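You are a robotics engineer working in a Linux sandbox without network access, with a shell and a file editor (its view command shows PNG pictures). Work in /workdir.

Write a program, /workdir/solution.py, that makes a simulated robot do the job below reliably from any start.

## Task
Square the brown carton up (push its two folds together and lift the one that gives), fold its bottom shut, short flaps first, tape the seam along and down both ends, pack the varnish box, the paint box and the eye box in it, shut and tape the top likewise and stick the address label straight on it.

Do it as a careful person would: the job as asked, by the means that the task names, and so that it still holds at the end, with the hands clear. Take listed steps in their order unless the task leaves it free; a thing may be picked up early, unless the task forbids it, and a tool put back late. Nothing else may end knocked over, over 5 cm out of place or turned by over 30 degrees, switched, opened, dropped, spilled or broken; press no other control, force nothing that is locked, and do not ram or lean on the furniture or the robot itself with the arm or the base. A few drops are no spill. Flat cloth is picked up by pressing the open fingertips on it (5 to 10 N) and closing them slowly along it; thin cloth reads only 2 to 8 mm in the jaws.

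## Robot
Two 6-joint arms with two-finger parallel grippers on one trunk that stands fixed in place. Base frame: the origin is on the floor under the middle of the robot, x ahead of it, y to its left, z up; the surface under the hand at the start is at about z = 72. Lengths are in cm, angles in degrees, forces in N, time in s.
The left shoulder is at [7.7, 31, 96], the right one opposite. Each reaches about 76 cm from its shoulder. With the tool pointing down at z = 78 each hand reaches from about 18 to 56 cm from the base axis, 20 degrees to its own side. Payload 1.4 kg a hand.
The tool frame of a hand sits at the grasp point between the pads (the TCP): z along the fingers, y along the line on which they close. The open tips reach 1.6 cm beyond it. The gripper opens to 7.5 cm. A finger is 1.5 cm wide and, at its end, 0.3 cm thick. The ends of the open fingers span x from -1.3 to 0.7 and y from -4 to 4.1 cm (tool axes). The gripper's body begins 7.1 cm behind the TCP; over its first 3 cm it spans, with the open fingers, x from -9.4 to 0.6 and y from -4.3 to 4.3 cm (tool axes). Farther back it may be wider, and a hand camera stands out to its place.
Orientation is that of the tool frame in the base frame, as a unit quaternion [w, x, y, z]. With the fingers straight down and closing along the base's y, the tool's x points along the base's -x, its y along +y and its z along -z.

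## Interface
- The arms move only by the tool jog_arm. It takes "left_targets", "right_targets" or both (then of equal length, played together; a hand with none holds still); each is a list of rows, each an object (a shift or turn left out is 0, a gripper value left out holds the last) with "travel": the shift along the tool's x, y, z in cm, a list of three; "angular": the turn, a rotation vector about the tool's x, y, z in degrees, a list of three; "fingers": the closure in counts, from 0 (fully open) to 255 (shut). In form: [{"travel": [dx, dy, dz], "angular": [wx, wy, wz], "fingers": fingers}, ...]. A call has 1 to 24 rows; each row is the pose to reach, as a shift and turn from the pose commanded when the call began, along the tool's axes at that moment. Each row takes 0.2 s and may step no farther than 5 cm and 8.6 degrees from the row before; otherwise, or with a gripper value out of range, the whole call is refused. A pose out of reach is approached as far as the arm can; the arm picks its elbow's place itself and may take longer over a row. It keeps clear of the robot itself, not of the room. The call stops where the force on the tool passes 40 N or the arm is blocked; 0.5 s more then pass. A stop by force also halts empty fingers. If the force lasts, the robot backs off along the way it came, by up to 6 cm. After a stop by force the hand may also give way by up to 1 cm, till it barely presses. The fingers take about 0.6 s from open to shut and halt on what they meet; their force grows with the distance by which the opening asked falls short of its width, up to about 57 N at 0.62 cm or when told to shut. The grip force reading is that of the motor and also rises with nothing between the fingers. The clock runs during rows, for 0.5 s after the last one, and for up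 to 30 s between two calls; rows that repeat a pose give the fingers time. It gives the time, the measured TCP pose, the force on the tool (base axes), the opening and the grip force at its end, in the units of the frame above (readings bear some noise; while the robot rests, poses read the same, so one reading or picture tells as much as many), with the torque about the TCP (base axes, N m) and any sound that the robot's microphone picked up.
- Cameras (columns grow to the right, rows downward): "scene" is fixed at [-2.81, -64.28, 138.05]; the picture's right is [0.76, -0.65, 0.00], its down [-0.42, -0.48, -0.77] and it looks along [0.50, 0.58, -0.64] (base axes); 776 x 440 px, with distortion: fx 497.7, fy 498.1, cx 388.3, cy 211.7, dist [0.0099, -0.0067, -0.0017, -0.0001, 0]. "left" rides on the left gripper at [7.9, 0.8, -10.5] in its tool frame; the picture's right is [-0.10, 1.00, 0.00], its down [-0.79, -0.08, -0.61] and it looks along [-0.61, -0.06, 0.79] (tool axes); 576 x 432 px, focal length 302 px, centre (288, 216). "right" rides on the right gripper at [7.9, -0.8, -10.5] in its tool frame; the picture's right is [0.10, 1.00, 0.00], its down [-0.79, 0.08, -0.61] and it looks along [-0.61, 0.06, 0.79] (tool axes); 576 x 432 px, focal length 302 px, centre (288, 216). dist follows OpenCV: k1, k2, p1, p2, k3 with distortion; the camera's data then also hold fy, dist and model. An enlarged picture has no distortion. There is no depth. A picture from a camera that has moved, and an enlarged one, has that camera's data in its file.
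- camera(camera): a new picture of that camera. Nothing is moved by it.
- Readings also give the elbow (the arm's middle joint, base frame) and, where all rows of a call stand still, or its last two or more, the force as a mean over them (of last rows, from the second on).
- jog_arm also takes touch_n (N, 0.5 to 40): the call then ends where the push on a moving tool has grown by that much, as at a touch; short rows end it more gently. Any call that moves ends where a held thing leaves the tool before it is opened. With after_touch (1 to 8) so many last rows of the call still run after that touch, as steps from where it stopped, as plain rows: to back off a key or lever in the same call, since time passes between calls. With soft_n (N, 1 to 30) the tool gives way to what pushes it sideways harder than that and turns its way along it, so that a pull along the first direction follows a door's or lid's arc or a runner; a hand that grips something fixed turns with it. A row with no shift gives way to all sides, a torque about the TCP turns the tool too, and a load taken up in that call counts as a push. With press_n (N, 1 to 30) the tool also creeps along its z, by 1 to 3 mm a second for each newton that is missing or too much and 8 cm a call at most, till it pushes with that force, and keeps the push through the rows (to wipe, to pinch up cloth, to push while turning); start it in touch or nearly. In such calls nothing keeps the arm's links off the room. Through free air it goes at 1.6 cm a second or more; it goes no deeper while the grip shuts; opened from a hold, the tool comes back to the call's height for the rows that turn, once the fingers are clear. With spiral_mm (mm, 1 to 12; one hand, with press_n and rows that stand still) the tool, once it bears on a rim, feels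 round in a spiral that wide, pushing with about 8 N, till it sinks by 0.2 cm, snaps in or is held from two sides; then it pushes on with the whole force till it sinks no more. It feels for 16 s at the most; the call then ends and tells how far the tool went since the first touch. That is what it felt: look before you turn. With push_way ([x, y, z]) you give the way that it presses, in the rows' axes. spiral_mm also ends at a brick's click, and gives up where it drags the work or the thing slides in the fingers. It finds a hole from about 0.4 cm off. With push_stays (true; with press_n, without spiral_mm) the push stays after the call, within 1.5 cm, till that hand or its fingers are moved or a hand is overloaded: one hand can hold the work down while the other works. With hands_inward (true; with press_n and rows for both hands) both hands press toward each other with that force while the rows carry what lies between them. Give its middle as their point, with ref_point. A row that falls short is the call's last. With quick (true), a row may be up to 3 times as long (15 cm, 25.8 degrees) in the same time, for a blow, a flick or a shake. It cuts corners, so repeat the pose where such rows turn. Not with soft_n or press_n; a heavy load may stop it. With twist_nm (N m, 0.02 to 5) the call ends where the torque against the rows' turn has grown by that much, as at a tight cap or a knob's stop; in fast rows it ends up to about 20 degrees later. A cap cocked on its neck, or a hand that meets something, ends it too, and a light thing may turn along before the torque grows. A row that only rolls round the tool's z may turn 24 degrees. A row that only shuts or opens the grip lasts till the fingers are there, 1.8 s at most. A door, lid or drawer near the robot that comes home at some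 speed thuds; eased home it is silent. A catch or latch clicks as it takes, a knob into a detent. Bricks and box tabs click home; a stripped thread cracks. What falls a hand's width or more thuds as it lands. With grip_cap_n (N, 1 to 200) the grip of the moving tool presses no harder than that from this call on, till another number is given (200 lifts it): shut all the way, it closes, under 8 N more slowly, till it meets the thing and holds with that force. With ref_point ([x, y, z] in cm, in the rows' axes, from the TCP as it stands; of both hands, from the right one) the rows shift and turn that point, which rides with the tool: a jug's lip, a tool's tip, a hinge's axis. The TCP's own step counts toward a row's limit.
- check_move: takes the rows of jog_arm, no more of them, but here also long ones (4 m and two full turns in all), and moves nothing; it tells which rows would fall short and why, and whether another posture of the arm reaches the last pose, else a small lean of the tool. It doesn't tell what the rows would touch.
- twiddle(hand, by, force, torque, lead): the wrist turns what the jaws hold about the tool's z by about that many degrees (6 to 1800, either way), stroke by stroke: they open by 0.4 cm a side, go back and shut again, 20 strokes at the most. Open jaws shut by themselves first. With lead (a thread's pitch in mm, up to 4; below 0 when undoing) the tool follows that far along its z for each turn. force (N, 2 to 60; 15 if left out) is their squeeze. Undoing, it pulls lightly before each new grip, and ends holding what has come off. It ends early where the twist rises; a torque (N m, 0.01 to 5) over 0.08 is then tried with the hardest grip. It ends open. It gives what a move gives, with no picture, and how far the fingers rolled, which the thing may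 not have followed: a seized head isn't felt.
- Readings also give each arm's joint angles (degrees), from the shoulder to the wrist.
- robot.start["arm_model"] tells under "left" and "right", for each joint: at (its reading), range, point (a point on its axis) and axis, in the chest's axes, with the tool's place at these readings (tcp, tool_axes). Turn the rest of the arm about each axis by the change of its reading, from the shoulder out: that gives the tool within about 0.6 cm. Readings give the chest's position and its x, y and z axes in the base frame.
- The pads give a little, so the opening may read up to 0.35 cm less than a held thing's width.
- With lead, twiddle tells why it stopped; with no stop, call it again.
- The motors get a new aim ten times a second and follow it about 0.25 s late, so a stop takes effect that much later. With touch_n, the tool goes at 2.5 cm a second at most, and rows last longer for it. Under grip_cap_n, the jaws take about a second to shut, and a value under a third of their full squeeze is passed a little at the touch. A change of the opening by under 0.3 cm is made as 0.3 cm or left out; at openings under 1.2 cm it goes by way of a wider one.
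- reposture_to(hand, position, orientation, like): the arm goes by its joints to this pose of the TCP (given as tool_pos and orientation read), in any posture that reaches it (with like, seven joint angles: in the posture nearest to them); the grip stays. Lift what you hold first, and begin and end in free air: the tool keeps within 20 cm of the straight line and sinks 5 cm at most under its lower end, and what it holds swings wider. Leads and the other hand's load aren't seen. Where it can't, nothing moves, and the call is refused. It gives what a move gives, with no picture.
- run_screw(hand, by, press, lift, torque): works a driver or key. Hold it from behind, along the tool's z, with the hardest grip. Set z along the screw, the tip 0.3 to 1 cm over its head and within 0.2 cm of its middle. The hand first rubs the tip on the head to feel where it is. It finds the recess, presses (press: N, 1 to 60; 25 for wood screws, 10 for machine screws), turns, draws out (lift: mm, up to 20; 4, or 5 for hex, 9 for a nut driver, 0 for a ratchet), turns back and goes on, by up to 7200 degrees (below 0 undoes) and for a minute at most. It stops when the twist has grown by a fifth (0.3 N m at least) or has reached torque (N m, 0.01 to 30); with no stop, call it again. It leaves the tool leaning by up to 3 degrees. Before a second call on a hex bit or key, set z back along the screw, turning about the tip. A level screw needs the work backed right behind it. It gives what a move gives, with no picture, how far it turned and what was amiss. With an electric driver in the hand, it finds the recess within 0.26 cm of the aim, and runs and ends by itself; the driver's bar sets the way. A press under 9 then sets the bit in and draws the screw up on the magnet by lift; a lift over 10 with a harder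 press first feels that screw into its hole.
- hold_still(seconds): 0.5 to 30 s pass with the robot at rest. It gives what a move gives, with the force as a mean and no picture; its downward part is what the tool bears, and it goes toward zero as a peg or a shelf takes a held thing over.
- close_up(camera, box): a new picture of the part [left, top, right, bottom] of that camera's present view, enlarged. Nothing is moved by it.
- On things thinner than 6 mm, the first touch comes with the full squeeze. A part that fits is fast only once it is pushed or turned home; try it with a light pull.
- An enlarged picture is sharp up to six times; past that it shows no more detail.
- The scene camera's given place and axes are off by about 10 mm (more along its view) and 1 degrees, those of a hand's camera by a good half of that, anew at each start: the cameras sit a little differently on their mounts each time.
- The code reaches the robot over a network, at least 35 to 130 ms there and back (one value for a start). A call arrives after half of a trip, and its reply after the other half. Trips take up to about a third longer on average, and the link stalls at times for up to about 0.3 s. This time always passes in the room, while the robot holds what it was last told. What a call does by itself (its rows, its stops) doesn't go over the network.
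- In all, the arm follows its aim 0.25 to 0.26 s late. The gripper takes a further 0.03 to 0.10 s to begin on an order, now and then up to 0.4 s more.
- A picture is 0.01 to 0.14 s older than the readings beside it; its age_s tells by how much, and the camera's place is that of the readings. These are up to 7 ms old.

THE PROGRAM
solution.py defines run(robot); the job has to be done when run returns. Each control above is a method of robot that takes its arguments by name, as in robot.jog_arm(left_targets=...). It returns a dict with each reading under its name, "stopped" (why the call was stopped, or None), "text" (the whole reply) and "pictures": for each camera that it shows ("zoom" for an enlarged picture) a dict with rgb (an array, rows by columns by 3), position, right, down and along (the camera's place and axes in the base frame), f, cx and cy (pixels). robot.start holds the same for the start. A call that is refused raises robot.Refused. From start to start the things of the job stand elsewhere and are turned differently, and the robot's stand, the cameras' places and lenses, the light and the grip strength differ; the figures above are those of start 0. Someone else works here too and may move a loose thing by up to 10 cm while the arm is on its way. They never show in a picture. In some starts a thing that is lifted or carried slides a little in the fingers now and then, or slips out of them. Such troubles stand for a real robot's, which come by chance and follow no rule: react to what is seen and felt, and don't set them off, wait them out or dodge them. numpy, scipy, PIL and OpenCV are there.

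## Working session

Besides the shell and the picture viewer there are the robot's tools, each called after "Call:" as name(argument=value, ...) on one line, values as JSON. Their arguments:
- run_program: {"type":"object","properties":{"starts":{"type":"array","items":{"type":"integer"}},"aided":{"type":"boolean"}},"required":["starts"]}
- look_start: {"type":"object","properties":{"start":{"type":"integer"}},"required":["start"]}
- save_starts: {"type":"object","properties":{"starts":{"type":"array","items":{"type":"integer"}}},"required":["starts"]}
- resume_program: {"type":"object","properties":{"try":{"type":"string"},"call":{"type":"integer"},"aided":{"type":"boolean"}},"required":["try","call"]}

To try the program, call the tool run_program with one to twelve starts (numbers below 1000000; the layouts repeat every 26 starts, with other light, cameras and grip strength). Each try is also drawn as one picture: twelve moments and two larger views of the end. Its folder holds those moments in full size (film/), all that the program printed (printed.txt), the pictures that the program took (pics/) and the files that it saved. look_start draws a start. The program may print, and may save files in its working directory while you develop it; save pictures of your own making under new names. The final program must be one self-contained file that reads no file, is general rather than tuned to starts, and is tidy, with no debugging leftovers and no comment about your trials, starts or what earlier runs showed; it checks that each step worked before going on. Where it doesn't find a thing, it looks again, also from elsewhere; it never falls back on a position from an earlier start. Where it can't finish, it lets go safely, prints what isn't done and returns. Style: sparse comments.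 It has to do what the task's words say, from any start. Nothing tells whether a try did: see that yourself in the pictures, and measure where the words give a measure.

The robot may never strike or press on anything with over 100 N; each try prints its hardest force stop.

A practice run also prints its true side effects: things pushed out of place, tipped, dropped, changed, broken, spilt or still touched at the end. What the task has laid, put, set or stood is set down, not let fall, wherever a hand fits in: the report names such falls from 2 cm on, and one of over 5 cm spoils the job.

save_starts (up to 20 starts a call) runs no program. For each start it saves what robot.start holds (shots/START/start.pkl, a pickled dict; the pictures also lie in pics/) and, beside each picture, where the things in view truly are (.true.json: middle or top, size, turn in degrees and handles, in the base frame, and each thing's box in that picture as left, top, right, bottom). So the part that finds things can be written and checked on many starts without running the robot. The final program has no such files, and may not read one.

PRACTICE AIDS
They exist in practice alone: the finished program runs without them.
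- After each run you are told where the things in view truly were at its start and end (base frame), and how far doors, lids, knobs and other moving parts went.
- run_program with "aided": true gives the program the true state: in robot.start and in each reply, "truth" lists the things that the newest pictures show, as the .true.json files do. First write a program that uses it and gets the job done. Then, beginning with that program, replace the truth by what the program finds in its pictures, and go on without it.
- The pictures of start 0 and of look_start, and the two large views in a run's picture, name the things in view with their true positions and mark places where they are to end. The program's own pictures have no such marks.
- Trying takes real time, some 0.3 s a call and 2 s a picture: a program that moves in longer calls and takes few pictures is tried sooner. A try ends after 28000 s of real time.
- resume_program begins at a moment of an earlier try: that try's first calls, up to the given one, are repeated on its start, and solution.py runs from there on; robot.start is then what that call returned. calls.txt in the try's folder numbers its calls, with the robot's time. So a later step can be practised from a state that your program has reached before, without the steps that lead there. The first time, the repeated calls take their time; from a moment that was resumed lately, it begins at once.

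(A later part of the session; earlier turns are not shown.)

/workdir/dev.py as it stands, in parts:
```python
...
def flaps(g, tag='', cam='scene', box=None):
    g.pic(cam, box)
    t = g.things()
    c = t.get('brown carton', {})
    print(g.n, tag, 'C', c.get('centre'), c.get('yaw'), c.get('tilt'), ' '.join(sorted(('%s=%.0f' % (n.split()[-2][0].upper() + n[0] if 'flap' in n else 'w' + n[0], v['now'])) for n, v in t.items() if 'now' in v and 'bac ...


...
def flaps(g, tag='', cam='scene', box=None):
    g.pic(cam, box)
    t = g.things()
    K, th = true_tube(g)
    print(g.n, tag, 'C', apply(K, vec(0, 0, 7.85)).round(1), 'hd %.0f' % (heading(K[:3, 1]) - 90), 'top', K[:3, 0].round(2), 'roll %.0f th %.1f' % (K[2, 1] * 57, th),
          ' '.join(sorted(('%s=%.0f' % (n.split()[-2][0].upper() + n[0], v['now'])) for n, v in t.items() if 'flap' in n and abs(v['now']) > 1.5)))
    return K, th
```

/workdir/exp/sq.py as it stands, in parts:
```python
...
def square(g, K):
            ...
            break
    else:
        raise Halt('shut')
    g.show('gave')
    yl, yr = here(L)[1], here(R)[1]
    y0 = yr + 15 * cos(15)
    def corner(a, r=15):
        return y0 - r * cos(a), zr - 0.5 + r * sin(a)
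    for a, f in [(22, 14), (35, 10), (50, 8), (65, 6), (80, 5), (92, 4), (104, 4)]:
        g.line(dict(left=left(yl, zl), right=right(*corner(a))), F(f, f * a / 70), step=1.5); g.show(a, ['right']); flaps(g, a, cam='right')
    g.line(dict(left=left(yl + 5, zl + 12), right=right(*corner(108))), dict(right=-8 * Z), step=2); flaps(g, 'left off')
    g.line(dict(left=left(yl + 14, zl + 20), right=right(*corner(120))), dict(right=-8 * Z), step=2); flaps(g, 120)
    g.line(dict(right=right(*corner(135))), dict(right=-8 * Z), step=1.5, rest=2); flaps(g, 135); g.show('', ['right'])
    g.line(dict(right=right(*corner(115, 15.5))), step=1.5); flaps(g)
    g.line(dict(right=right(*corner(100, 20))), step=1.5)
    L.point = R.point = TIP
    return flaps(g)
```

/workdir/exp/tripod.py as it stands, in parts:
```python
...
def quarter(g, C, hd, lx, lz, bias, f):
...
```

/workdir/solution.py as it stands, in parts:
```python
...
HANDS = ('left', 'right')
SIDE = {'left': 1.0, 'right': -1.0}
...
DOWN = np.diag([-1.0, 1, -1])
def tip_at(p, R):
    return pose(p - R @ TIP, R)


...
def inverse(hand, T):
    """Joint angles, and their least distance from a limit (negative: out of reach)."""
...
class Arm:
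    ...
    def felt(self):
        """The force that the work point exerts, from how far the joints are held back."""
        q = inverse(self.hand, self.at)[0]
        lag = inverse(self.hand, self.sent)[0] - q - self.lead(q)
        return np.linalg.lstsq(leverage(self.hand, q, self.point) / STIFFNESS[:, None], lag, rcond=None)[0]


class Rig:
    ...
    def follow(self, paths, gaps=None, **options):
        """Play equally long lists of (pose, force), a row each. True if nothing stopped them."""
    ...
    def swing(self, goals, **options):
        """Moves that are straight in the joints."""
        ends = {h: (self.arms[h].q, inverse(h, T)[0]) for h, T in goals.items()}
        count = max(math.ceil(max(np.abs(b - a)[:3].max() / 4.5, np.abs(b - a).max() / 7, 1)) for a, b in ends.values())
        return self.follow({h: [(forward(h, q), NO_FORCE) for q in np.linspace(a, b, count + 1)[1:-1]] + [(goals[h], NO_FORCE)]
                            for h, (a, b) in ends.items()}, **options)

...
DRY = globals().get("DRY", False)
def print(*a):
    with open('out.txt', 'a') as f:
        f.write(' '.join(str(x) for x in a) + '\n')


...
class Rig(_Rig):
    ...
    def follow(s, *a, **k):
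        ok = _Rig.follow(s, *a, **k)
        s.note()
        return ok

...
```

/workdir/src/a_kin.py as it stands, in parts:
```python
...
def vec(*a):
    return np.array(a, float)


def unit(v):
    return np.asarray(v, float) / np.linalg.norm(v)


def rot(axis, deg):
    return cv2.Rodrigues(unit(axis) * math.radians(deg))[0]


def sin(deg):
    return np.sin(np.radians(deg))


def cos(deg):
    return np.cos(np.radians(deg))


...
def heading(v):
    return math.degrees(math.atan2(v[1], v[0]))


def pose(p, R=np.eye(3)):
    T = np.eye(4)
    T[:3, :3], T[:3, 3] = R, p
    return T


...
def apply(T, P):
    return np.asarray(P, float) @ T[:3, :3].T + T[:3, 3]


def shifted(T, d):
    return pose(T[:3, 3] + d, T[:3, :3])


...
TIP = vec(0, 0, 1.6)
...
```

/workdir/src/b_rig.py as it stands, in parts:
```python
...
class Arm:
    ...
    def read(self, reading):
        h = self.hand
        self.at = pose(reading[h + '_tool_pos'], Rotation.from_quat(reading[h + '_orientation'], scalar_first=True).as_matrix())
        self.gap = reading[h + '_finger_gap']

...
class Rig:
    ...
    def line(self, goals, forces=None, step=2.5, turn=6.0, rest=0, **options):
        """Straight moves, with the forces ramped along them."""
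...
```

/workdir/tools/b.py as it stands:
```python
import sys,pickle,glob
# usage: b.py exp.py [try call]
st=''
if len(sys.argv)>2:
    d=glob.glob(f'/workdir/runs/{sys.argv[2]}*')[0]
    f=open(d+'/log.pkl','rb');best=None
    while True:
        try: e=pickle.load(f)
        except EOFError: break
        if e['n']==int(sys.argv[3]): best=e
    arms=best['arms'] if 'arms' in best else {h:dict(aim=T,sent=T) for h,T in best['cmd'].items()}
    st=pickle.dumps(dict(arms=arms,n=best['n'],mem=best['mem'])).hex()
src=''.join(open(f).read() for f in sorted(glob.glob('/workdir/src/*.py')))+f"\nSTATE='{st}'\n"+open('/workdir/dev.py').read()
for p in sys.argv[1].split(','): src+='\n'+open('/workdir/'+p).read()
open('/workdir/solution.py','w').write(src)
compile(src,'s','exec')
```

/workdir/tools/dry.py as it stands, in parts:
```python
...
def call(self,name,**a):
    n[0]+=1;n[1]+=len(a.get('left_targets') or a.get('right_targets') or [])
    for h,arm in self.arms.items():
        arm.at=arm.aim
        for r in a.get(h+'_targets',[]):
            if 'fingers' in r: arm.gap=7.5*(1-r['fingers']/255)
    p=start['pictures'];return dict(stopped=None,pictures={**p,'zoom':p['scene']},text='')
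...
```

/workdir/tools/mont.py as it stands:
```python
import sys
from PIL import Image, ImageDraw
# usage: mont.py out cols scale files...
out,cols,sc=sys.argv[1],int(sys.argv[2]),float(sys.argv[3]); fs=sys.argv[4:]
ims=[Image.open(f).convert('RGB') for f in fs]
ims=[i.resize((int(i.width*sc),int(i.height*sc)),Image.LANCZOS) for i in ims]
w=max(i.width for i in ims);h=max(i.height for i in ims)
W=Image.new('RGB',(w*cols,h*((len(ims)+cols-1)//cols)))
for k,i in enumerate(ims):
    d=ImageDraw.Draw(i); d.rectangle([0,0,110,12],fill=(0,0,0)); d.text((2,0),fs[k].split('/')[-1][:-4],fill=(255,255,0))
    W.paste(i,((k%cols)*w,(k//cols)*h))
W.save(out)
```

View /tmp/m.png

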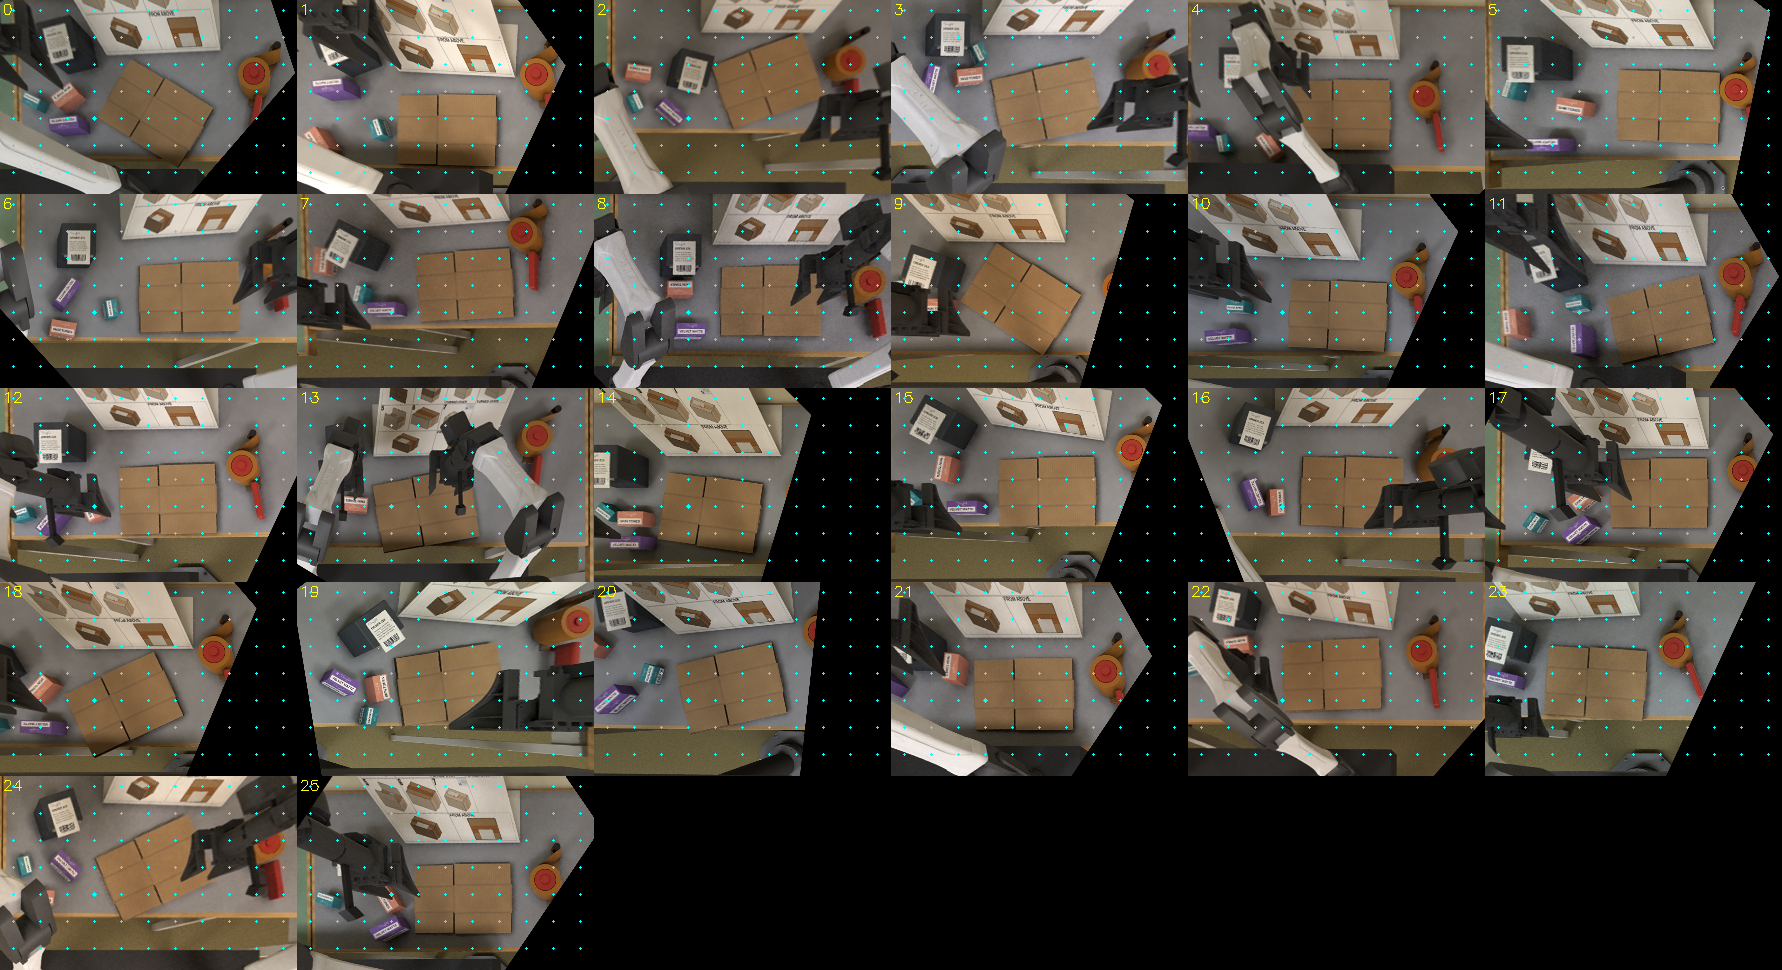

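Call:
run_program(starts=[51,30,36], aided=true)

```text
start 51: the program crashed; ended at 30 s after 30 calls; force stops 0; side effects: order carton back is still touched; picture: runs/030_start51/film.png
truly, at the start (base frame, cm): varnish box middle [27.7, -1.8, 74.1], turned -62.0 degrees; brown carton inside top [34.3, -19.5, 79.8], turned -90.0 degrees; paint box middle [38.4, -1.2, 73.6], turned -148.0 degrees; eye box middle [38.5, 21.2, 73.4], turned 71.0 degrees; address label middle [50.3, 7.0, 79.5], turned -90.0 degrees; folded yellow t-shirt middle [41.5, 54.5, 75.0], turned -89.0 degrees; folded blue t-shirt middle [40.7, 54.9, 73.0], turned -91.0 degrees; brown carton back wall middle [38.8, -34.5, 73.1], turned to 178.0 degrees (shut 90.0, open 0.0); brown carton left wall middle [38.8, -16.5, 72.8], turned to 2.0 degrees (shut 90.0, open 0.0); brown carton front bottom flap middle [29.9, -19.5, 72.2], turned to 0.0 degrees (shut 90.0, open 0.0); brown carton left bottom flap middle [30.3, -16.5, 72.8], turned to 0.0 degrees (shut 90.0, open 0.0); brown carton back bottom flap middle [29.9, -34.5, 73.1], turned to 0.0 degrees (shut 90.0, open 0.0); brown carton right wall middle [38.8, -37.5, 72.4], turned to 2.0 degrees (shut 90.0, open 0.0); brown carton right bottom flap middle [30.3, -37.5, 72.4], turned to -0.0 degrees (shut 90.0, open 0.0); brown carton left top flap middle [47.3, -16.5, 72.8], turned to 0.0 degrees (shut 90.0, open 0.0); brown carton front top flap middle [47.7, -19.5, 72.2], turned to 0.0 degrees (shut 90.0, open 0.0)
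truly, at the end (base frame, cm): brown carton middle [37.3, -18.1, 72.2], turned -89.0 degrees; varnish box middle [27.6, 0.3, 74.1], turned -62.0 degrees; brown carton inside top [32.9, -18.2, 79.9], turned -89.0 degrees; eye box middle [38.5, 21.2, 73.4], turned 71.0 degrees; address label middle [50.3, 7.0, 79.5], turned -90.0 degrees; brown carton right wall middle [37.5, -25.8, 79.3], turned to 113.5 degrees (shut 90.0, open 0.0); brown carton right top flap middle [45.9, -25.6, 79.3], turned to -0.0 degrees (shut 90.0, open 0.0); brown carton right bottom flap middle [29.0, -26.0, 79.3], turned to 0.0 degrees (shut 90.0, open 0.0); brown carton back wall middle [37.2, -12.1, 86.3], turned to 66.5 degrees (shut 90.0, open 0.0); brown carton back top flap middle [46.1, -12.0, 86.3], turned to 0.0 degrees (shut 90.0, open 0.0); brown carton back bottom flap middle [28.3, -12.3, 86.3], turned to -0.7 degrees (shut 90.0, open 0.0); brown carton front bottom flap middle [28.4, -18.3, 72.2], turned to 0.2 degrees (shut 90.0, open 0.0); brown carton left bottom flap middle [28.6, -4.7, 79.2], turned to 1.3 degrees (shut 90.0, open 0.0); label feeder middle [52.9, 7.0, 75.7], turned -90.0 degrees; leaflet middle [69.2, -27.0, 85.3], turned -90.0 degrees; red tape gun middle [40.1, -59.9, 74.9], turned 8.0 degrees
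truly, parts that move: brown carton back wall turns from 90 (shut) to 0 (open) degrees: 178 at the start, 45 to 178 on the way, 66.5 at the end; brown carton left wall turns from 90 (shut) to 0 (open) degrees: 2 at the start, 2 to 123 on the way, 119.3 at the end; brown carton front bottom flap turns from 90 (shut) to 0 (open) degrees: 0 at the start, 0 to 0.2 on the way, 0.2 at the end; brown carton left bottom flap turns from 90 (shut) to 0 (open) degrees: 0 at the start, 0 to 2.4 on the way, 1.3 at the end; brown carton back bottom flap turns from 90 (shut) to 0 (open) degrees: 0 at the start, -0.7 to 0 on the way, -0.7 at the end; brown carton right wall turns from 90 (shut) to 0 (open) degrees: 2 at the start, 2 to 135 on the way, 113.5 at the end; brown carton right bottom flap turns from 90 (shut) to 0 (open) degrees: -0 at the start, -0 to -0 on the way, 0 at the end; brown carton left top flap turns from 90 (shut) to 0 (open) degrees: 0 at the start, 0 to 1.2 on the way, 1 at the end
Traceback (most recent call last):
  File "solution.py", line 355, in run
    f(Rig(robot))
    ~^^^^^^^^^^^^
  File "solution.py", line 467, in run
    K, th = square(g, true_flat(g))
            ~~~~~~^^^^^^^^^^^^^^^^^
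  File "solution.py", line 431, in square
    g.line(dict(right=right(*corner(115, 15.5))), step=1.5); flaps(g)
                                                             ~~~~~^^^
  File "solution.py", line 384, in flaps
    K, th = true_tube(g)
            ~~~~~~~~~^^^
  File "solution.py", line 368, in true_tube
    P = [(vec(-4.5, 0, 7.8), t['inside']['top'])]
                             ~^^^^^^^^^^
KeyError: 'inside'

start 30: the program crashed; ended at 25 s after 26 calls; force stops 0; side effects: order carton right is still touched; order carton left is still touched; picture: runs/030_start30/film.png
truly, at the start (base frame, cm): brown carton middle [38.8, -14.5, 72.2], turned -90.0 degrees; varnish box middle [31.3, 28.8, 74.1], turned 90.0 degrees; brown carton inside top [34.3, -14.5, 79.8], turned -90.0 degrees; paint box middle [27.0, 3.2, 73.6], turned -145.0 degrees; eye box middle [27.3, 19.8, 73.4], turned -170.0 degrees; address label middle [50.3, 12.0, 79.5], turned -90.0 degrees; brown carton left wall middle [38.8, -11.5, 72.8], turned to 2.0 degrees (shut 90.0, open 0.0); brown carton left bottom flap middle [30.3, -11.5, 72.8], turned to 0.0 degrees (shut 90.0, open 0.0); brown carton front bottom flap middle [29.9, -14.5, 72.2], turned to 0.0 degrees (shut 90.0, open 0.0); brown carton left top flap middle [47.3, -11.5, 72.8], turned to 0.0 degrees (shut 90.0, open 0.0); brown carton front top flap middle [47.7, -14.5, 72.2], turned to 0.0 degrees (shut 90.0, open 0.0); label feeder middle [52.9, 12.0, 75.7], turned -90.0 degrees; brown carton back wall middle [38.8, -29.5, 73.1], turned to 178.0 degrees (shut 90.0, open 0.0); brown carton back bottom flap middle [29.9, -29.5, 73.1], turned to 0.0 degrees (shut 90.0, open 0.0);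 brown carton back top flap middle [47.7, -29.5, 73.1], turned to 0.0 degrees (shut 90.0, open 0.0); brown carton right wall middle [38.8, -32.5, 72.4], turned to 2.0 degrees (shut 90.0, open 0.0)
truly, at the end (base frame, cm): brown carton middle [36.7, -14.7, 72.2], turned -96.0 degrees; varnish box middle [31.3, 28.8, 74.1], turned 90.0 degrees; paint box middle [27.0, 3.2, 73.6], turned -145.0 degrees; eye box middle [27.3, 19.8, 73.4], turned -170.0 degrees; address label middle [50.3, 12.0, 79.5], turned -90.0 degrees; brown carton left wall middle [38.1, -1.0, 79.2], turned to 114.6 degrees (shut 90.0, open 0.0); brown carton right wall middle [35.9, -22.2, 79.3], turned to 114.6 degrees (shut 90.0, open 0.0); brown carton left bottom flap middle [29.7, -0.1, 79.2], turned to -0.1 degrees (shut 90.0, open 0.0); brown carton back wall middle [37.3, -8.5, 86.2], turned to 65.4 degrees (shut 90.0, open 0.0); brown carton right top flap middle [44.3, -23.1, 79.3], turned to -0.0 degrees (shut 90.0, open 0.0); brown carton left top flap middle [46.5, -2.0, 79.2], turned to 1.1 degrees (shut 90.0, open 0.0); brown carton back top flap middle [46.1, -9.5, 86.2], turned to 0.0 degrees (shut 90.0, open 0.0); brown carton right bottom flap middle [27.4, -21.3, 79.3], turned to -0.0 degrees (shut 90.0, open 0.0); brown carton back bottom flap middle [28.5, -7.6, 86.2], turned to 0.0 degrees (shut 90.0, open 0.0); brown carton front top flap middle [45.5, -15.6, 72.2], turned to 0.0 degrees (shut 90.0, open 0.0); brown carton front bottom flap middle [27.8, -13.8, 72.3], turned to 0.8 degrees (shut 90.0, open 0.0)
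truly, parts that move: brown carton left wall turns from 90 (shut) to 0 (open) degrees: 2 at the start, 2 to 125 on the way, 114.6 at the end; brown carton left bottom flap turns from 90 (shut) to 0 (open) degrees: 0 at the start, -0.1 to 0 on the way, -0.1 at the end; brown carton front bottom flap turns from 90 (shut) to 0 (open) degrees: 0 at the start, 0 to 0.9 on the way, 0.8 at the end; brown carton left top flap turns from 90 (shut) to 0 (open) degrees: 0 at the start, 0 to 4.7 on the way, 1.1 at the end; brown carton front top flap turns from 90 (shut) to 0 (open) degrees: 0 at the start, 0 to 0 on the way, 0 at the end; brown carton back wall turns from 90 (shut) to 0 (open) degrees: 178 at the start, 55 to 178 on the way, 65.4 at the end; brown carton back bottom flap turns from 90 (shut) to 0 (open) degrees: 0 at the start, 0 to 0 on the way, 0 at the end; brown carton back top flap turns from 90 (shut) to 0 (open) degrees: 0 at the start, 0 to 0 on the way, 0 at the end
Traceback (most recent call last):
  File "solution.py", line 355, in run
    f(Rig(robot))
    ~^^^^^^^^^^^^
  File "solution.py", line 467, in run
    K, th = square(g, true_flat(g))
            ~~~~~~^^^^^^^^^^^^^^^^^
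  File "solution.py", line 428, in square
    g.line(dict(left=left(yl + 5, zl + 12), right=right(*corner(108))), dict(right=-8 * Z), step=2); flaps(g, 'left off')
                                                                                                     ~~~~~^^^^^^^^^^^^^^^
  File "solution.py", line 384, in flaps
    K, th = true_tube(g)
            ~~~~~~~~~^^^
  File "solution.py", line 368, in true_tube
    P = [(vec(-4.5, 0, 7.8), t['inside']['top'])]
                             ~^^^^^^^^^^
KeyError: 'inside'

start 36: the program crashed; ended at 23 s after 24 calls; force stops 0; side effects: order carton right is still touched; order carton back is still touched; order carton left is still touched; picture: runs/030_start36/film.png
truly, at the start (base frame, cm): brown carton middle [39.7, -13.9, 72.2], turned -92.0 degrees; varnish box middle [31.1, 16.1, 74.1], turned -85.0 degrees; brown carton inside top [35.2, -13.7, 79.8], turned -92.0 degrees; paint box middle [51.0, 11.6, 73.6], turned 73.0 degrees; eye box middle [42.2, 13.2, 73.4], turned -93.0 degrees; address label middle [48.9, 28.0, 79.5], turned -102.0 degrees; brown carton left bottom flap middle [31.3, -10.5, 72.8], turned to 0.0 degrees (shut 90.0, open 0.0); brown carton front bottom flap middle [30.8, -13.5, 72.2], turned to 0.0 degrees (shut 90.0, open 0.0); brown carton left wall middle [39.8, -10.8, 72.8], turned to 2.0 degrees (shut 90.0, open 0.0); label feeder middle [51.5, 27.5, 75.7], turned -102.0 degrees; brown carton back bottom flap middle [30.2, -28.5, 73.1], turned to 0.0 degrees (shut 90.0, open 0.0); brown carton left top flap middle [48.3, -11.2, 72.8], turned to 0.0 degrees (shut 90.0, open 0.0); brown carton back wall middle [39.1, -28.8, 73.1], turned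 to 178.0 degrees (shut 90.0, open 0.0); brown carton front top flap middle [48.6, -14.2, 72.2], turned to 0.0 degrees (shut 90.0, open 0.0); brown carton back top flap middle [47.9, -29.2, 73.1], turned to 0.0 degrees (shut 90.0, open 0.0); leaflet middle [70.6, -8.4, 85.3], turned -92.0 degrees
truly, at the end (base frame, cm): brown carton middle [38.9, -16.7, 72.2], turned -94.0 degrees; varnish box middle [31.1, 16.1, 74.1], turned -85.0 degrees; brown carton inside top [34.4, -16.4, 79.8], turned -94.0 degrees; paint box middle [51.0, 11.6, 73.6], turned 73.0 degrees; eye box middle [42.2, 13.2, 73.4], turned -93.0 degrees; address label middle [48.9, 28.0, 79.5], turned -102.0 degrees; brown carton left wall middle [39.8, -2.5, 78.9], turned to 118.2 degrees (shut 90.0, open 0.0); brown carton right wall middle [38.4, -23.7, 79.1], turned to 118.2 degrees (shut 90.0, open 0.0); brown carton left bottom flap middle [31.3, -1.9, 78.9], turned to -0.0 degrees (shut 90.0, open 0.0); brown carton right bottom flap middle [29.9, -23.2, 79.0], turned to -0.0 degrees (shut 90.0, open 0.0); brown carton back wall middle [39.3, -9.6, 85.7], turned to 61.8 degrees (shut 90.0, open 0.0); brown carton right top flap middle [46.9, -24.3, 79.0], turned to -0.0 degrees (shut 90.0, open 0.0); brown carton left top flap middle [48.2, -3.1, 78.9], turned to 0.9 degrees (shut 90.0, open 0.0); brown carton back bottom flap middle [30.5, -9.0, 85.7], turned to 0.0 degrees (shut 90.0, open 0.0); brown carton back top flap middle [48.2, -10.1, 85.7], turned to 0.0 degrees (shut 90.0, open 0.0); brown carton front bottom flap middle [30.0, -16.1, 72.2], turned to 0.8 degrees (shut 90.0, open 0.0)
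truly, parts that move: brown carton left bottom flap turns from 90 (shut) to 0 (open) degrees: 0 at the start, 0 to 0 on the way, -0 at the end; brown carton front bottom flap turns from 90 (shut) to 0 (open) degrees: 0 at the start, 0 to 0.8 on the way, 0.8 at the end; brown carton left wall turns from 90 (shut) to 0 (open) degrees: 2 at the start, 2 to 119.2 on the way, 118.2 at the end; brown carton back bottom flap turns from 90 (shut) to 0 (open) degrees: 0 at the start, 0 to 0 on the way, 0 at the end; brown carton left top flap turns from 90 (shut) to 0 (open) degrees: 0 at the start, 0 to 0.9 on the way, 0.9 at the end; brown carton back wall turns from 90 (shut) to 0 (open) degrees: 178 at the start, 60.8 to 178 on the way, 61.8 at the end; brown carton front top flap turns from 90 (shut) to 0 (open) degrees: 0 at the start, 0 to 0 on the way, 0 at the end; brown carton back top flap turns from 90 (shut) to 0 (open) degrees: 0 at the start, 0 to 0 on the way, 0 at the end
Traceback (most recent call last):
  File "solution.py", line 355, in run
    f(Rig(robot))
    ~^^^^^^^^^^^^
  File "solution.py", line 467, in run
    K, th = square(g, true_flat(g))
            ~~~~~~^^^^^^^^^^^^^^^^^
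  File "solution.py", line 428, in square
    g.line(dict(left=left(yl + 5, zl + 12), right=right(*corner(108))), dict(right=-8 * Z), step=2); flaps(g, 'left off')
                                                                                                     ~~~~~^^^^^^^^^^^^^^^
  File "solution.py", line 384, in flaps
    K, th = true_tube(g)
            ~~~~~~~~~^^^
  File "solution.py", line 368, in true_tube
    P = [(vec(-4.5, 0, 7.8), t['inside']['top'])]
                             ~^^^^^^^^^^
KeyError: 'inside'
```

```bash
cd /workdir && for d in $(ls -d runs/* | tail -3); do echo $d; grep -E " C |STOP|HALT" $d/out.txt | sed 's/top //; s/\[ */[/g; s/  */ /g' | cut -c1-110; done
```

```text
runs/030_start30
8 16 C [38.9 -12.7 81. ] hd -2 [1. -0.03 0.01] roll -6 th 2.4 
10 18 C [38.8 -13.6 79.9] hd -2 [1. -0.04 0.01] roll 0 th 18.2 
12 22 C [39.1 -13.6 79.9] hd -1 [1. -0.01 -0. ] roll 0 th 22.3 
14 35 C [39.2 -13.6 79.9] hd -0 [1. -0.01 -0. ] roll 0 th 34.5 
16 50 C [39.2 -13.7 79.9] hd 0 [1. 0. 0.] roll 0 th 50.9 
18 65 C [39.2 -13.8 79.9] hd -0 [1. -0. -0.] roll 0 th 70.0 
20 80 C [39.2 -14. 80. ] hd -0 [1. -0. 0.] roll 1 th 88.1 
22 92 C [38.8 -14.7 80.1] hd -2 [1. -0.04 0.02] roll 1 th 98.7 Tl=5
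24 104 C [37.6 -18.6 81.4] hd -6 [0.99 -0.1 0.03] roll 2 th 125.0 
runs/030_start36
8 16 C [39.5 -14. 79.9] hd -4 [1. -0.07 -0. ] roll 0 th 16.2 
10 22 C [39.4 -14. 79.9] hd -4 [1. -0.07 -0. ] roll 0 th 19.8 
12 35 C [39.5 -14. 79.9] hd -3 [1. -0.06 -0. ] roll 0 th 31.6 
14 50 C [39.5 -14.1 80. ] hd -3 [1. -0.06 -0. ] roll 1 th 47.8 
16 65 C [39.5 -14.2 80. ] hd -3 [1. -0.06 -0. ] roll 1 th 67.4 
18 80 C [39.5 -14.3 80.1] hd -3 [1. -0.06 -0. ] roll 1 th 87.0 
20 92 C [39.5 -14.5 80.1] hd -4 [1. -0.06 -0. ] roll 1 th 97.1 
22 104 C [39. -17.6 80.5] hd -4 [1. -0.08 0. ] roll 4 th 119.2 
runs/030_start51
8 16 C [38.6 -18.9 79.9] hd -2 [1. -0.04 -0. ] roll 0 th 17.8 
10 22 C [38.7 -18.9 79.9] hd -3 [1. -0.05 -0. ] roll 0 th 23.5 
12 35 C [38.8 -19. 79.9] hd -2 [1. -0.04 -0. ] roll 0 th 34.8 
14 50 C [38.8 -19.1 80. ] hd -2 [1. -0.04 0. ] roll 1 th 50.0 
16 65 C [38.8 -19.2 80. ] hd -2 [1. -0.04 -0. ] roll 1 th 67.1 
18 80 C [38.8 -19.3 80. ] hd -2 [1. -0.04 -0. ] roll 1 th 86.0 
20 92 C [38.7 -19.4 80.1] hd -3 [1. -0.04 -0. ] roll 1 th 93.6 
22 104 C [37.9 -23.7 80.7] hd -5 [1. -0.09 0.01] roll 4 th 123.0 
24 left off C [37.1 -21.9 79.9] hd -3 [1. -0.06 -0. ] roll -0 th 119.3 
26 120 C [37.1 -21.8 79.9] hd -3 [1. -0.05 -0. ] roll -0 th 129.9 Bl=2
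28 135 C [37.1 -20.2 79.9] hd -1 [1. -0.02 -0. ] roll -0 th 135.0 Bl=2
```

```bash
cd /workdir && python3 - <<'E'
s=open('dev.py').read()
s=s.replace("P = [(vec(-4.5, 0, 7.8), t['inside']['top'])]","P = [(vec(-4.5, 0, 7.8), t['inside']['top'])] if 'inside' in t else []")
open('dev.py','w').write(s)
s=open('exp/sq.py').read()
s=s.replace(", (92, 4), (104, 4)]","]")
s=s[:s.index("    g.line(dict(left=left(yl + 5")]+'''

def over_bend(g):
    L, R = g.left, g.right
    K, th = flaps(g)
    n = unit(K[:3, 1] * (1, 1, 0))
    T0, T1 = R.at, L.aim
    arm = lambda a: 15 * (-n * cos(a) + Z * sin(a))
    at = lambda a, r=1: shifted(T0, arm(a) * r - arm(th))
    F = lambda a: dict(right=-arm(a) * 0.7 + np.cross(arm(a), K[:3, 0]) * 0.2)
    g.line(dict(right=at(th)), F(th))
    g.line(dict(left=shifted(T1, 1.5 * n + 7 * Z)))
    g.line(dict(left=shifted(T1, 12 * n + 22 * Z - 5 * X) @ pose(vec(0, 0, 0), rot(Y, 10))))
    for a in (100, 112, 124, 137):
        g.line(dict(right=at(a)), F(a) if a < 115 else dict(right=-9 * Z), step=1.2); flaps(g, a)
    g.line(dict(right=at(115, 1.02)), step=1.5)
    g.line(dict(right=at(98, 1.3)), step=1.5)
    L.point = R.point = TIP
    return flaps(g)
'''
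open('exp/sq.py','w').write(s)
E
cat > exp/e1.py <<'E'
@guarded
def run(g):
    K, th = over_bend(g)
    quarter(g, apply(K, vec(0, -7.5 * cos(max(th, 80)), 0))[:2], heading(K[:3, 0]), 12.6, 7.8, 0 * Z, 7)
E
sed -i 's/^cd \/workdir; D=.*/cd \/workdir; D=$(ls -d runs\/* | tail -1); echo $D; cat $D\/out.txt 2>\/dev\/null | sed "s\/top \/\/; s\/\\[ *\/[\/g; s\/  *\/ \/g" | cut -c1-200/' tools/r.sh; cat tools/r.sh; python3 tools/b.py exp/sq.py,exp/tripod.py,exp/e1.py 030_start30 20
```

```text
#!/bin/bash
# r.sh [sed-range] [cols] [scale]: show the newest try
cd /workdir; D=$(ls -d runs/* | tail -1); echo $D; cat $D/out.txt 2>/dev/null | sed "s/top //; s/\[ */[/g; s/  */ /g" | cut -c1-200
[ -n "$1" ] && python3 tools/mont.py /tmp/m.png ${2:-3} ${3:-0.6} $(ls $D/pics/*.png | grep -v /000_ | sed -n "$1")
```

Call:
resume_program(try="030_start30", call=20, aided=true)

```text
start 30: the program ran to its end; ended at 57 s after 40 calls; force stops 0; side effects: order carton back top is still touched; picture: runs/031_start30/film.png
truly, at the start (base frame, cm): brown carton middle [38.8, -14.5, 72.2], turned -90.0 degrees; varnish box middle [31.3, 28.8, 74.1], turned 90.0 degrees; brown carton inside top [34.3, -14.5, 79.8], turned -90.0 degrees; paint box middle [27.0, 3.2, 73.6], turned -145.0 degrees; eye box middle [27.3, 19.8, 73.4], turned -170.0 degrees; address label middle [50.3, 12.0, 79.5], turned -90.0 degrees; brown carton left wall middle [38.8, -11.5, 72.8], turned to 2.0 degrees (shut 90.0, open 0.0); brown carton left bottom flap middle [30.3, -11.5, 72.8], turned to 0.0 degrees (shut 90.0, open 0.0); brown carton front bottom flap middle [29.9, -14.5, 72.2], turned to 0.0 degrees (shut 90.0, open 0.0); brown carton left top flap middle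 [47.3, -11.5, 72.8], turned to 0.0 degrees (shut 90.0, open 0.0); brown carton front top flap middle [47.7, -14.5, 72.2], turned to 0.0 degrees (shut 90.0, open 0.0); label feeder middle [52.9, 12.0, 75.7], turned -90.0 degrees; brown carton back wall middle [38.8, -29.5, 73.1], turned to 178.0 degrees (shut 90.0, open 0.0); brown carton back bottom flap middle [29.9, -29.5, 73.1], turned to 0.0 degrees (shut 90.0, open 0.0); brown carton back top flap middle [47.7, -29.5, 73.1], turned to 0.0 degrees (shut 90.0, open 0.0); brown carton right wall middle [38.8, -32.5, 72.4], turned to 2.0 degrees (shut 90.0, open 0.0)
truly, at the end (base frame, cm): brown carton middle [37.0, -12.2, 72.2], turned -100.0 degrees; varnish box middle [31.3, 28.8, 74.1], turned 90.0 degrees; paint box middle [26.9, 3.4, 73.6], turned -147.0 degrees; eye box middle [27.3, 19.8, 73.4], turned -170.0 degrees; address label middle [50.3, 12.0, 79.5], turned -90.0 degrees; brown carton right top flap middle [42.6, -29.5, 77.4], turned to -0.8 degrees (shut 90.0, open 0.0); brown carton back top flap middle [43.9, -24.3, 82.9], turned to 2.1 degrees (shut 90.0, open 0.0); brown carton right wall middle [34.2, -28.0, 77.5], turned to 44.5 degrees (shut 90.0, open 0.0); brown carton back wall middle [35.1, -22.8, 83.1], turned to 135.5 degrees (shut 90.0, open 0.0); brown carton left wall middle [37.9, -7.0, 77.8], turned to 44.5 degrees (shut 90.0, open 0.0); brown carton left bottom flap middle [29.5, -5.6, 77.8], turned to 0.0 degrees (shut 90.0, open 0.0); brown carton left top flap middle [46.3, -8.5, 77.8], turned to 0.0 degrees (shut 90.0, open 0.0); brown carton right bottom flap middle [25.9, -26.5, 77.5], turned to 0.0 degrees (shut 90.0, open 0.0); brown carton back bottom flap middle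 [26.4, -21.2, 83.1], turned to 0.1 degrees (shut 90.0, open 0.0); brown carton front bottom flap middle [28.2, -10.7, 72.2], turned to 0.8 degrees (shut 90.0, open 0.0); brown carton front top flap middle [45.7, -13.8, 72.3], turned to 1.3 degrees (shut 90.0, open 0.0)
truly, parts that move: brown carton left wall turns from 90 (shut) to 0 (open) degrees: 2 at the start, 2 to 135 on the way, 44.5 at the end; brown carton left bottom flap turns from 90 (shut) to 0 (open) degrees: 0 at the start, -0.1 to 0 on the way, 0 at the end; brown carton front bottom flap turns from 90 (shut) to 0 (open) degrees: 0 at the start, 0 to 0.9 on the way, 0.8 at the end; brown carton left top flap turns from 90 (shut) to 0 (open) degrees: 0 at the start, 0 to 0 on the way, 0 at the end; brown carton front top flap turns from 90 (shut) to 0 (open) degrees: 0 at the start, 0 to 3.8 on the way, 1.3 at the end; brown carton back wall turns from 90 (shut) to 0 (open) degrees: 178 at the start, 45 to 178 on the way, 135.5 at the end; brown carton back bottom flap turns from 90 (shut) to 0 (open) degrees: 0 at the start, 0 to 0.1 on the way, 0.1 at the end; brown carton back top flap turns from 90 (shut) to 0 (open) degrees: 0 at the start, 0 to 11.6 on the way, 2.1 at the end
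```

```bash
cd /workdir && tools/r.sh
```

```text
runs/031_start30
21 C [39.2 -14. 80. ] hd -0 [1. -0. 0.] roll 1 th 88.2 
26 100 C [39.1 -13.8 79.9] hd 0 [1. 0. -0.] roll 0 th 100.8 
28 112 C [39.1 -13.8 79.9] hd 0 [1. 0. -0.] roll -0 th 114.1 
30 124 C [39.1 -13.9 79.9] hd 0 [1. 0. 0.] roll 0 th 127.3 
32 137 C [39. -14.6 79.9] hd 1 [1. 0.01 -0. ] roll -0 th 135.0 
35 C [38.9 -14.4 79.9] hd -0 [1. -0. -0.] roll -0 th 78.2 
37 by l [38.94 -2.02 79.67] err [0.05 0.05 -0.13] [-0. 0.3 -0. ] felt [0.1 0.4 0.4] gap 0.0
37 by r [38.69 -29.22 79.56] err [-0.14 0.05 -0.24] [0. 0.7 -0.1] felt [2.5 0.5 1.8] gap 7.48
38 touch l [39.3 -4.66 79.29] err [0.41 0.91 -0.51] [1.3 0.4 1.4] felt [-0.1 -1.9 -0.5] gap 0.0
38 touch r [39.04 -26.11 79.76] err [0.2 -0.34 -0.04] [-0.3 -0. -0.8] felt [0.8 1.8 0.3] gap 7.48
39 C [39.2 -14.8 79.9] hd 0 [1. 0. 0.] roll 0 th 88.7 
40 hold l [39.6 -4.84 79.88] err [0.71 -0.18 0.08] [-0.4 -1. 0.6] felt [-1.7 -4.5 2.9] gap 0.0
40 hold r [38.66 -25.81 79.92] err [-0.18 0.3 0.12] [0.7 -0.4 1.3] felt [-0.5 5.5 -0.6] gap 7.48
41 C [39.1 -15.2 80.1] hd -2 [1. -0.03 0. ] roll 1 th 91.7 
42 lift l [39.7 -4.78 83.21] err [0.81 -0.12 0.41] [-0.7 -1.5 0.6] felt [-1.2 -6. 1. ] gap 0.0
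42 lift r [38.38 -25.64 82.9 ] err [-0.46 0.47 0.1 ] [0.6 -0.1 1.4] felt [0.2 5.5 0.4] gap 7.48
43 C [39. -15.3 83.2] hd -3 [1. -0.05 0. ] roll 2 th 92.9 
45 15 C [39.3 -15.6 86.1] hd -3 [0.97 -0.03 -0.25] roll 3 th 92.8 
45 l [39.72 -5.01 86.24] err [0.83 -0.35 0.44] [-0.8 -1.7 0.7] felt [-1.6 -5.4 1.6] gap 0.0
45 r [38.71 -25.85 86.16] err [-0.13 0.26 0.37] [1.6 -0.5 1.2] felt [0.8 6.4 -0.5] gap 7.48
47 30 C [36.4 -18.7 84.1] hd -13 [0.97 -0.23 -0. ] roll 29 th 117.3 
47 l [39.53 -6.7 90.21] err [0.64 -2.04 2.16] [-5. -2.7 -1.6] felt [-0.6 -2.6 -0.2] gap 0.0
47 r [38.21 -24.81 88.82] err [-0.63 1.3 0.76] [3.6 0.5 2. ] felt [-0.5 1.3 -0.1] gap 7.48
49 45 C [37.6 -13. 79.9] hd -13 [0.97 -0.22 0. ] roll 0 th 78.6 
49 l [39.02 -7.42 91.83] err [0.13 -2.76 2.41] [-6.4 -2.8 -2.6] felt [-0.7 0.2 0.3] gap 0.0
49 r [38.12 -24.42 90.48] err [-0.72 1.69 1.05] [4.5 1.1 1.7] felt [-0.3 -0.2 -0.1] gap 7.48
51 60 C [37.6 -13.1 79.9] hd -13 [0.97 -0.22 -0. ] roll 0 th 78.2 
51 l [38.74 -7.5 92.1 ] err [-0.15 -2.84 2.29] [-6.2 -2.7 -2.6] felt [-0.6 0.5 0.5] gap 0.0
51 r [38.39 -24.44 91.07] err [-0.45 1.67 1.26] [4.6 1.4 1. ] felt [0.4 0.4 -0.6] gap 7.48
53 75 C [37.6 -13.1 79.9] hd -13 [0.97 -0.22 -0. ] roll 0 th 78.2 
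53 l [38.8 -7.45 91.45] err [-0.09 -2.79 2.26] [-6.3 -2.1 -2.3] felt [-0.2 0.3 0.1] gap 0.0
53 r [38.6 -24.48 90.49] err [-0.24 1.63 1.31] [4.4 1.4 0.3] felt [0.2 0.6 -0.7] gap 7.48
55 90 C [37.6 -13. 79.9] hd -13 [0.97 -0.23 -0. ] roll -0 th 78.0 
55 l [38.87 -7.41 89.67] err [-0.02 -2.75 2.07] [-5.9 -2.2 -2.2] felt [-0.2 0.2 0.4] gap 0.0
55 r [38.88 -24.44 89.01] err [0.04 1.67 1.41] [4.3 1.2 -0.4] felt [-0. 0.5 -0.9] gap 7.48
57 C [38.1 -13.2 80.2] hd -13 [0.97 -0.22 -0.07] roll 0 th 74.5 Tb=12 Tf=4
60 C [37. -12.3 79.9] hd -10 [0.98 -0.17 0. ] roll 0 th 44.5 Tb=2
```

```bash
cd /workdir && cat > exp/e1.py <<'E'
def trial(g, name, opened, f, wait=0, bias=0, p0=dict(left=20, right=14), rate=dict(left=0.9, right=1)):
    K, th = flaps(g, name)
    if abs(K[2, 0]) > 0.1 or th < 60:
        return
    C, hd, lx, lz = apply(K, vec(0, -7.5 * cos(th) * (not opened), 0)), heading(K[:3, 0]), 12.6, 7.8
    n = rot(Z, hd) @ Y
    def hp(C, h, pitch, out):
        s = SIDE[h]
        R = rot(Z, hd) @ rot(Y, pitch - 90) @ rot(X, -s * (48 if h in opened else 40)) @ DOWN @ rot(Z, -s * 90 if h in opened else 0)
        return tip_at(C + n * s * (11.1 + out), R)
    def A(a, out, up=0):
        mid = vec(C[0], C[1], 72 + up + lz * cos(a) + lx * sin(a))
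        off = rot(Z, hd) @ rot(Y, a) @ Z * bias / 2
        return {h: hp(mid - SIDE[h] * off, h, p0[h] + a * rate[h], out) for h in HANDS}
    g.swing({h: hp(vec(C[0], C[1], 90), h, 55, 5) for h in HANDS}, gaps={h: 7.5 * (h in opened) for h in HANDS})
    g.line(A(0, 3))
    g.line(A(0, -1.0), step=1, rest=1)
    d = {h: n * (n @ (g.arms[h].tip - apply(A(0, 0)[h], TIP))) for h in HANDS}
    B = lambda a, up: {h: shifted(T, d[h]) for h, T in A(a, 0, up).items()}
    F = {h: -SIDE[h] * n * f + 0.6 * Z for h in HANDS}
    g.line(B(0, 0), F, rest=1)
    g.line(B(0, 3), F, step=1, rest=1); flaps(g, 'lift')
    if wait:
        g.call('hold_still', seconds=wait); flaps(g, 'waited')
    def go(a0, a1):
        P = [B(a, 3) for a in np.linspace(a0, a1, int(abs(a1 - a0) / 2.5) + 1)[1:]]
        g.follow({h: [(p[h], F[h]) for p in P] for h in HANDS})
    for a in range(10, 91, 10):
        go(a - 10, a); K, th = flaps(g, a); print('      ', g.left.felt().round(1), g.right.felt().round(1), inverse('right', g.right.at)[0].round())
        if abs(K[2, 1]) > 0.25 and not DRY:
            g.line({h: shifted(T, n * SIDE[h] * 5) for h, T in B(a, 0).items()}, step=1)
            return
    go(90, 0); flaps(g, 'back')
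    g.line(B(0, -0.3), F, step=1); g.line(B(0, 0)); g.line(A(0, 4))


@guarded
def run(g):
    trial(g, 'closed', [], 7, bias=0.7)
    trial(g, 'wait', ['right'], 7, wait=6, p0=dict(left=60, right=14), rate=dict(left=0.33, right=1))
    trial(g, 'hard', ['right'], 14, p0=dict(left=20, right=14))
E
python3 tools/b.py exp/e1.py 031_start30 35; cp solution.py /tmp/s.py; sed -i 's/if abs(K\[2, 0\]) > 0.1 or th < 60:/th = 80\n    if False:/' solution.py; python3 tools/dry.py 30; cp /tmp/s.py solution.py
```

```text
HALT the right hand cannot reach [ 38. -28.  80.] [-23.  42. 162. -91.  28. -12.] [('run', 428), ('trial', 406), ('line', 240), ('follow', 294)]
calls 3 rows 17
```

```bash
cd /workdir && sed -i "s/trial(g, 'closed', \[\], 7, bias=0.7)/trial(g, 'closed', [], 7, bias=0.7, p0=dict(left=20, right=21), rate=dict(left=0.9, right=0.9))/; s/    if abs(K\[2, 0\]) > 0.1 or th < 60:/    th = 80 if DRY else th\n&/" exp/e1.py; python3 tools/b.py exp/e1.py 031_start30 35; python3 tools/dry.py 30
```

```text
128 back C [ 38.8 -14.5  79.9] hd 0 top [1. 0. 0.] roll -0 th 2.0 
calls 96 rows 357
```

Call:
resume_program(try="031_start30", call=35, aided=true)

```text
start 30: the program ran to its end; ended at 96 s after 49 calls; force stops 0; side effects: order carton back is still touched; order carton left is still touched; picture: runs/032_start30/film.png
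truly, at the start (base frame, cm): brown carton middle [38.8, -14.5, 72.2], turned -90.0 degrees; varnish box middle [31.3, 28.8, 74.1], turned 90.0 degrees; brown carton inside top [34.3, -14.5, 79.8], turned -90.0 degrees; paint box middle [27.0, 3.2, 73.6], turned -145.0 degrees; eye box middle [27.3, 19.8, 73.4], turned -170.0 degrees; address label middle [50.3, 12.0, 79.5], turned -90.0 degrees; brown carton left wall middle [38.8, -11.5, 72.8], turned to 2.0 degrees (shut 90.0, open 0.0); brown carton left bottom flap middle [30.3, -11.5, 72.8], turned to 0.0 degrees (shut 90.0, open 0.0); brown carton front bottom flap middle [29.9, -14.5, 72.2], turned to 0.0 degrees (shut 90.0, open 0.0); brown carton left top flap middle [47.3, -11.5, 72.8], turned to 0.0 degrees (shut 90.0, open 0.0); brown carton front top flap middle [47.7, -14.5, 72.2], turned to 0.0 degrees (shut 90.0, open 0.0); label feeder middle [52.9, 12.0, 75.7], turned -90.0 degrees; brown carton back wall middle [38.8, -29.5, 73.1], turned to 178.0 degrees (shut 90.0, open 0.0); brown carton back bottom flap middle [29.9, -29.5, 73.1], turned to 0.0 degrees (shut 90.0, open 0.0); brown carton back top flap middle [47.7, -29.5, 73.1], turned to 0.0 degrees (shut 90.0, open 0.0); brown carton right wall middle [38.8, -32.5, 72.4], turned to 2.0 degrees (shut 90.0, open 0.0)
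truly, at the end (base frame, cm): brown carton middle [40.0, -7.8, 74.6], turned -100.0 degrees; varnish box middle [31.3, 28.8, 74.1], turned 90.0 degrees; paint box middle [28.8, -0.2, 73.6], turned -158.0 degrees; eye box middle [27.3, 19.8, 73.4], turned -170.0 degrees; address label middle [50.3, 12.0, 79.5], turned -90.0 degrees; brown carton left wall middle [40.6, -4.6, 80.1], turned to 34.3 degrees (shut 90.0, open 0.0); brown carton left bottom flap middle [32.2, -3.1, 80.1], turned to 0.0 degrees (shut 90.0, open 0.0); brown carton right wall middle [36.8, -24.8, 74.9], turned to 34.3 degrees (shut 90.0, open 0.0); brown carton back wall middle [37.4, -21.6, 80.3], turned to 145.7 degrees (shut 90.0, open 0.0); brown carton left top flap middle [48.9, -6.2, 80.1], turned to -0.0 degrees (shut 90.0, open 0.0); brown carton right bottom flap middle [28.5, -23.3, 74.9], turned to 0.0 degrees (shut 90.0, open 0.0); brown carton front bottom flap middle [31.2, -6.2, 74.7], turned to 1.5 degrees (shut 90.0, open 0.0); brown carton back bottom flap middle [28.7, -20.0, 80.4], turned to 0.1 degrees (shut 90.0, open 0.0); brown carton front top flap middle [48.7, -9.4, 74.7], turned to 1.3 degrees (shut 90.0, open 0.0); brown carton right top flap middle [45.2, -26.4, 74.8], turned to 0.0 degrees (shut 90.0, open 0.0); brown carton back top flap middle [46.2, -23.3, 80.3], turned to 0.1 degrees (shut 90.0, open 0.0)
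truly, parts that move: brown carton left wall turns from 90 (shut) to 0 (open) degrees: 2 at the start, 2 to 135 on the way, 34.3 at the end; brown carton left bottom flap turns from 90 (shut) to 0 (open) degrees: 0 at the start, -0.1 to 0 on the way, 0 at the end; brown carton front bottom flap turns from 90 (shut) to 0 (open) degrees: 0 at the start, 0 to 1.8 on the way, 1.5 at the end; brown carton left top flap turns from 90 (shut) to 0 (open) degrees: 0 at the start, 0 to 0 on the way, -0 at the end; brown carton front top flap turns from 90 (shut) to 0 (open) degrees: 0 at the start, 0 to 1.3 on the way, 1.3 at the end; brown carton back wall turns from 90 (shut) to 0 (open) degrees: 178 at the start, 45 to 178 on the way, 145.7 at the end; brown carton back bottom flap turns from 90 (shut) to 0 (open) degrees: 0 at the start, 0 to 0.1 on the way, 0.1 at the end; brown carton back top flap turns from 90 (shut) to 0 (open) degrees: 0 at the start, 0 to 0.1 on the way, 0.1 at the end
```

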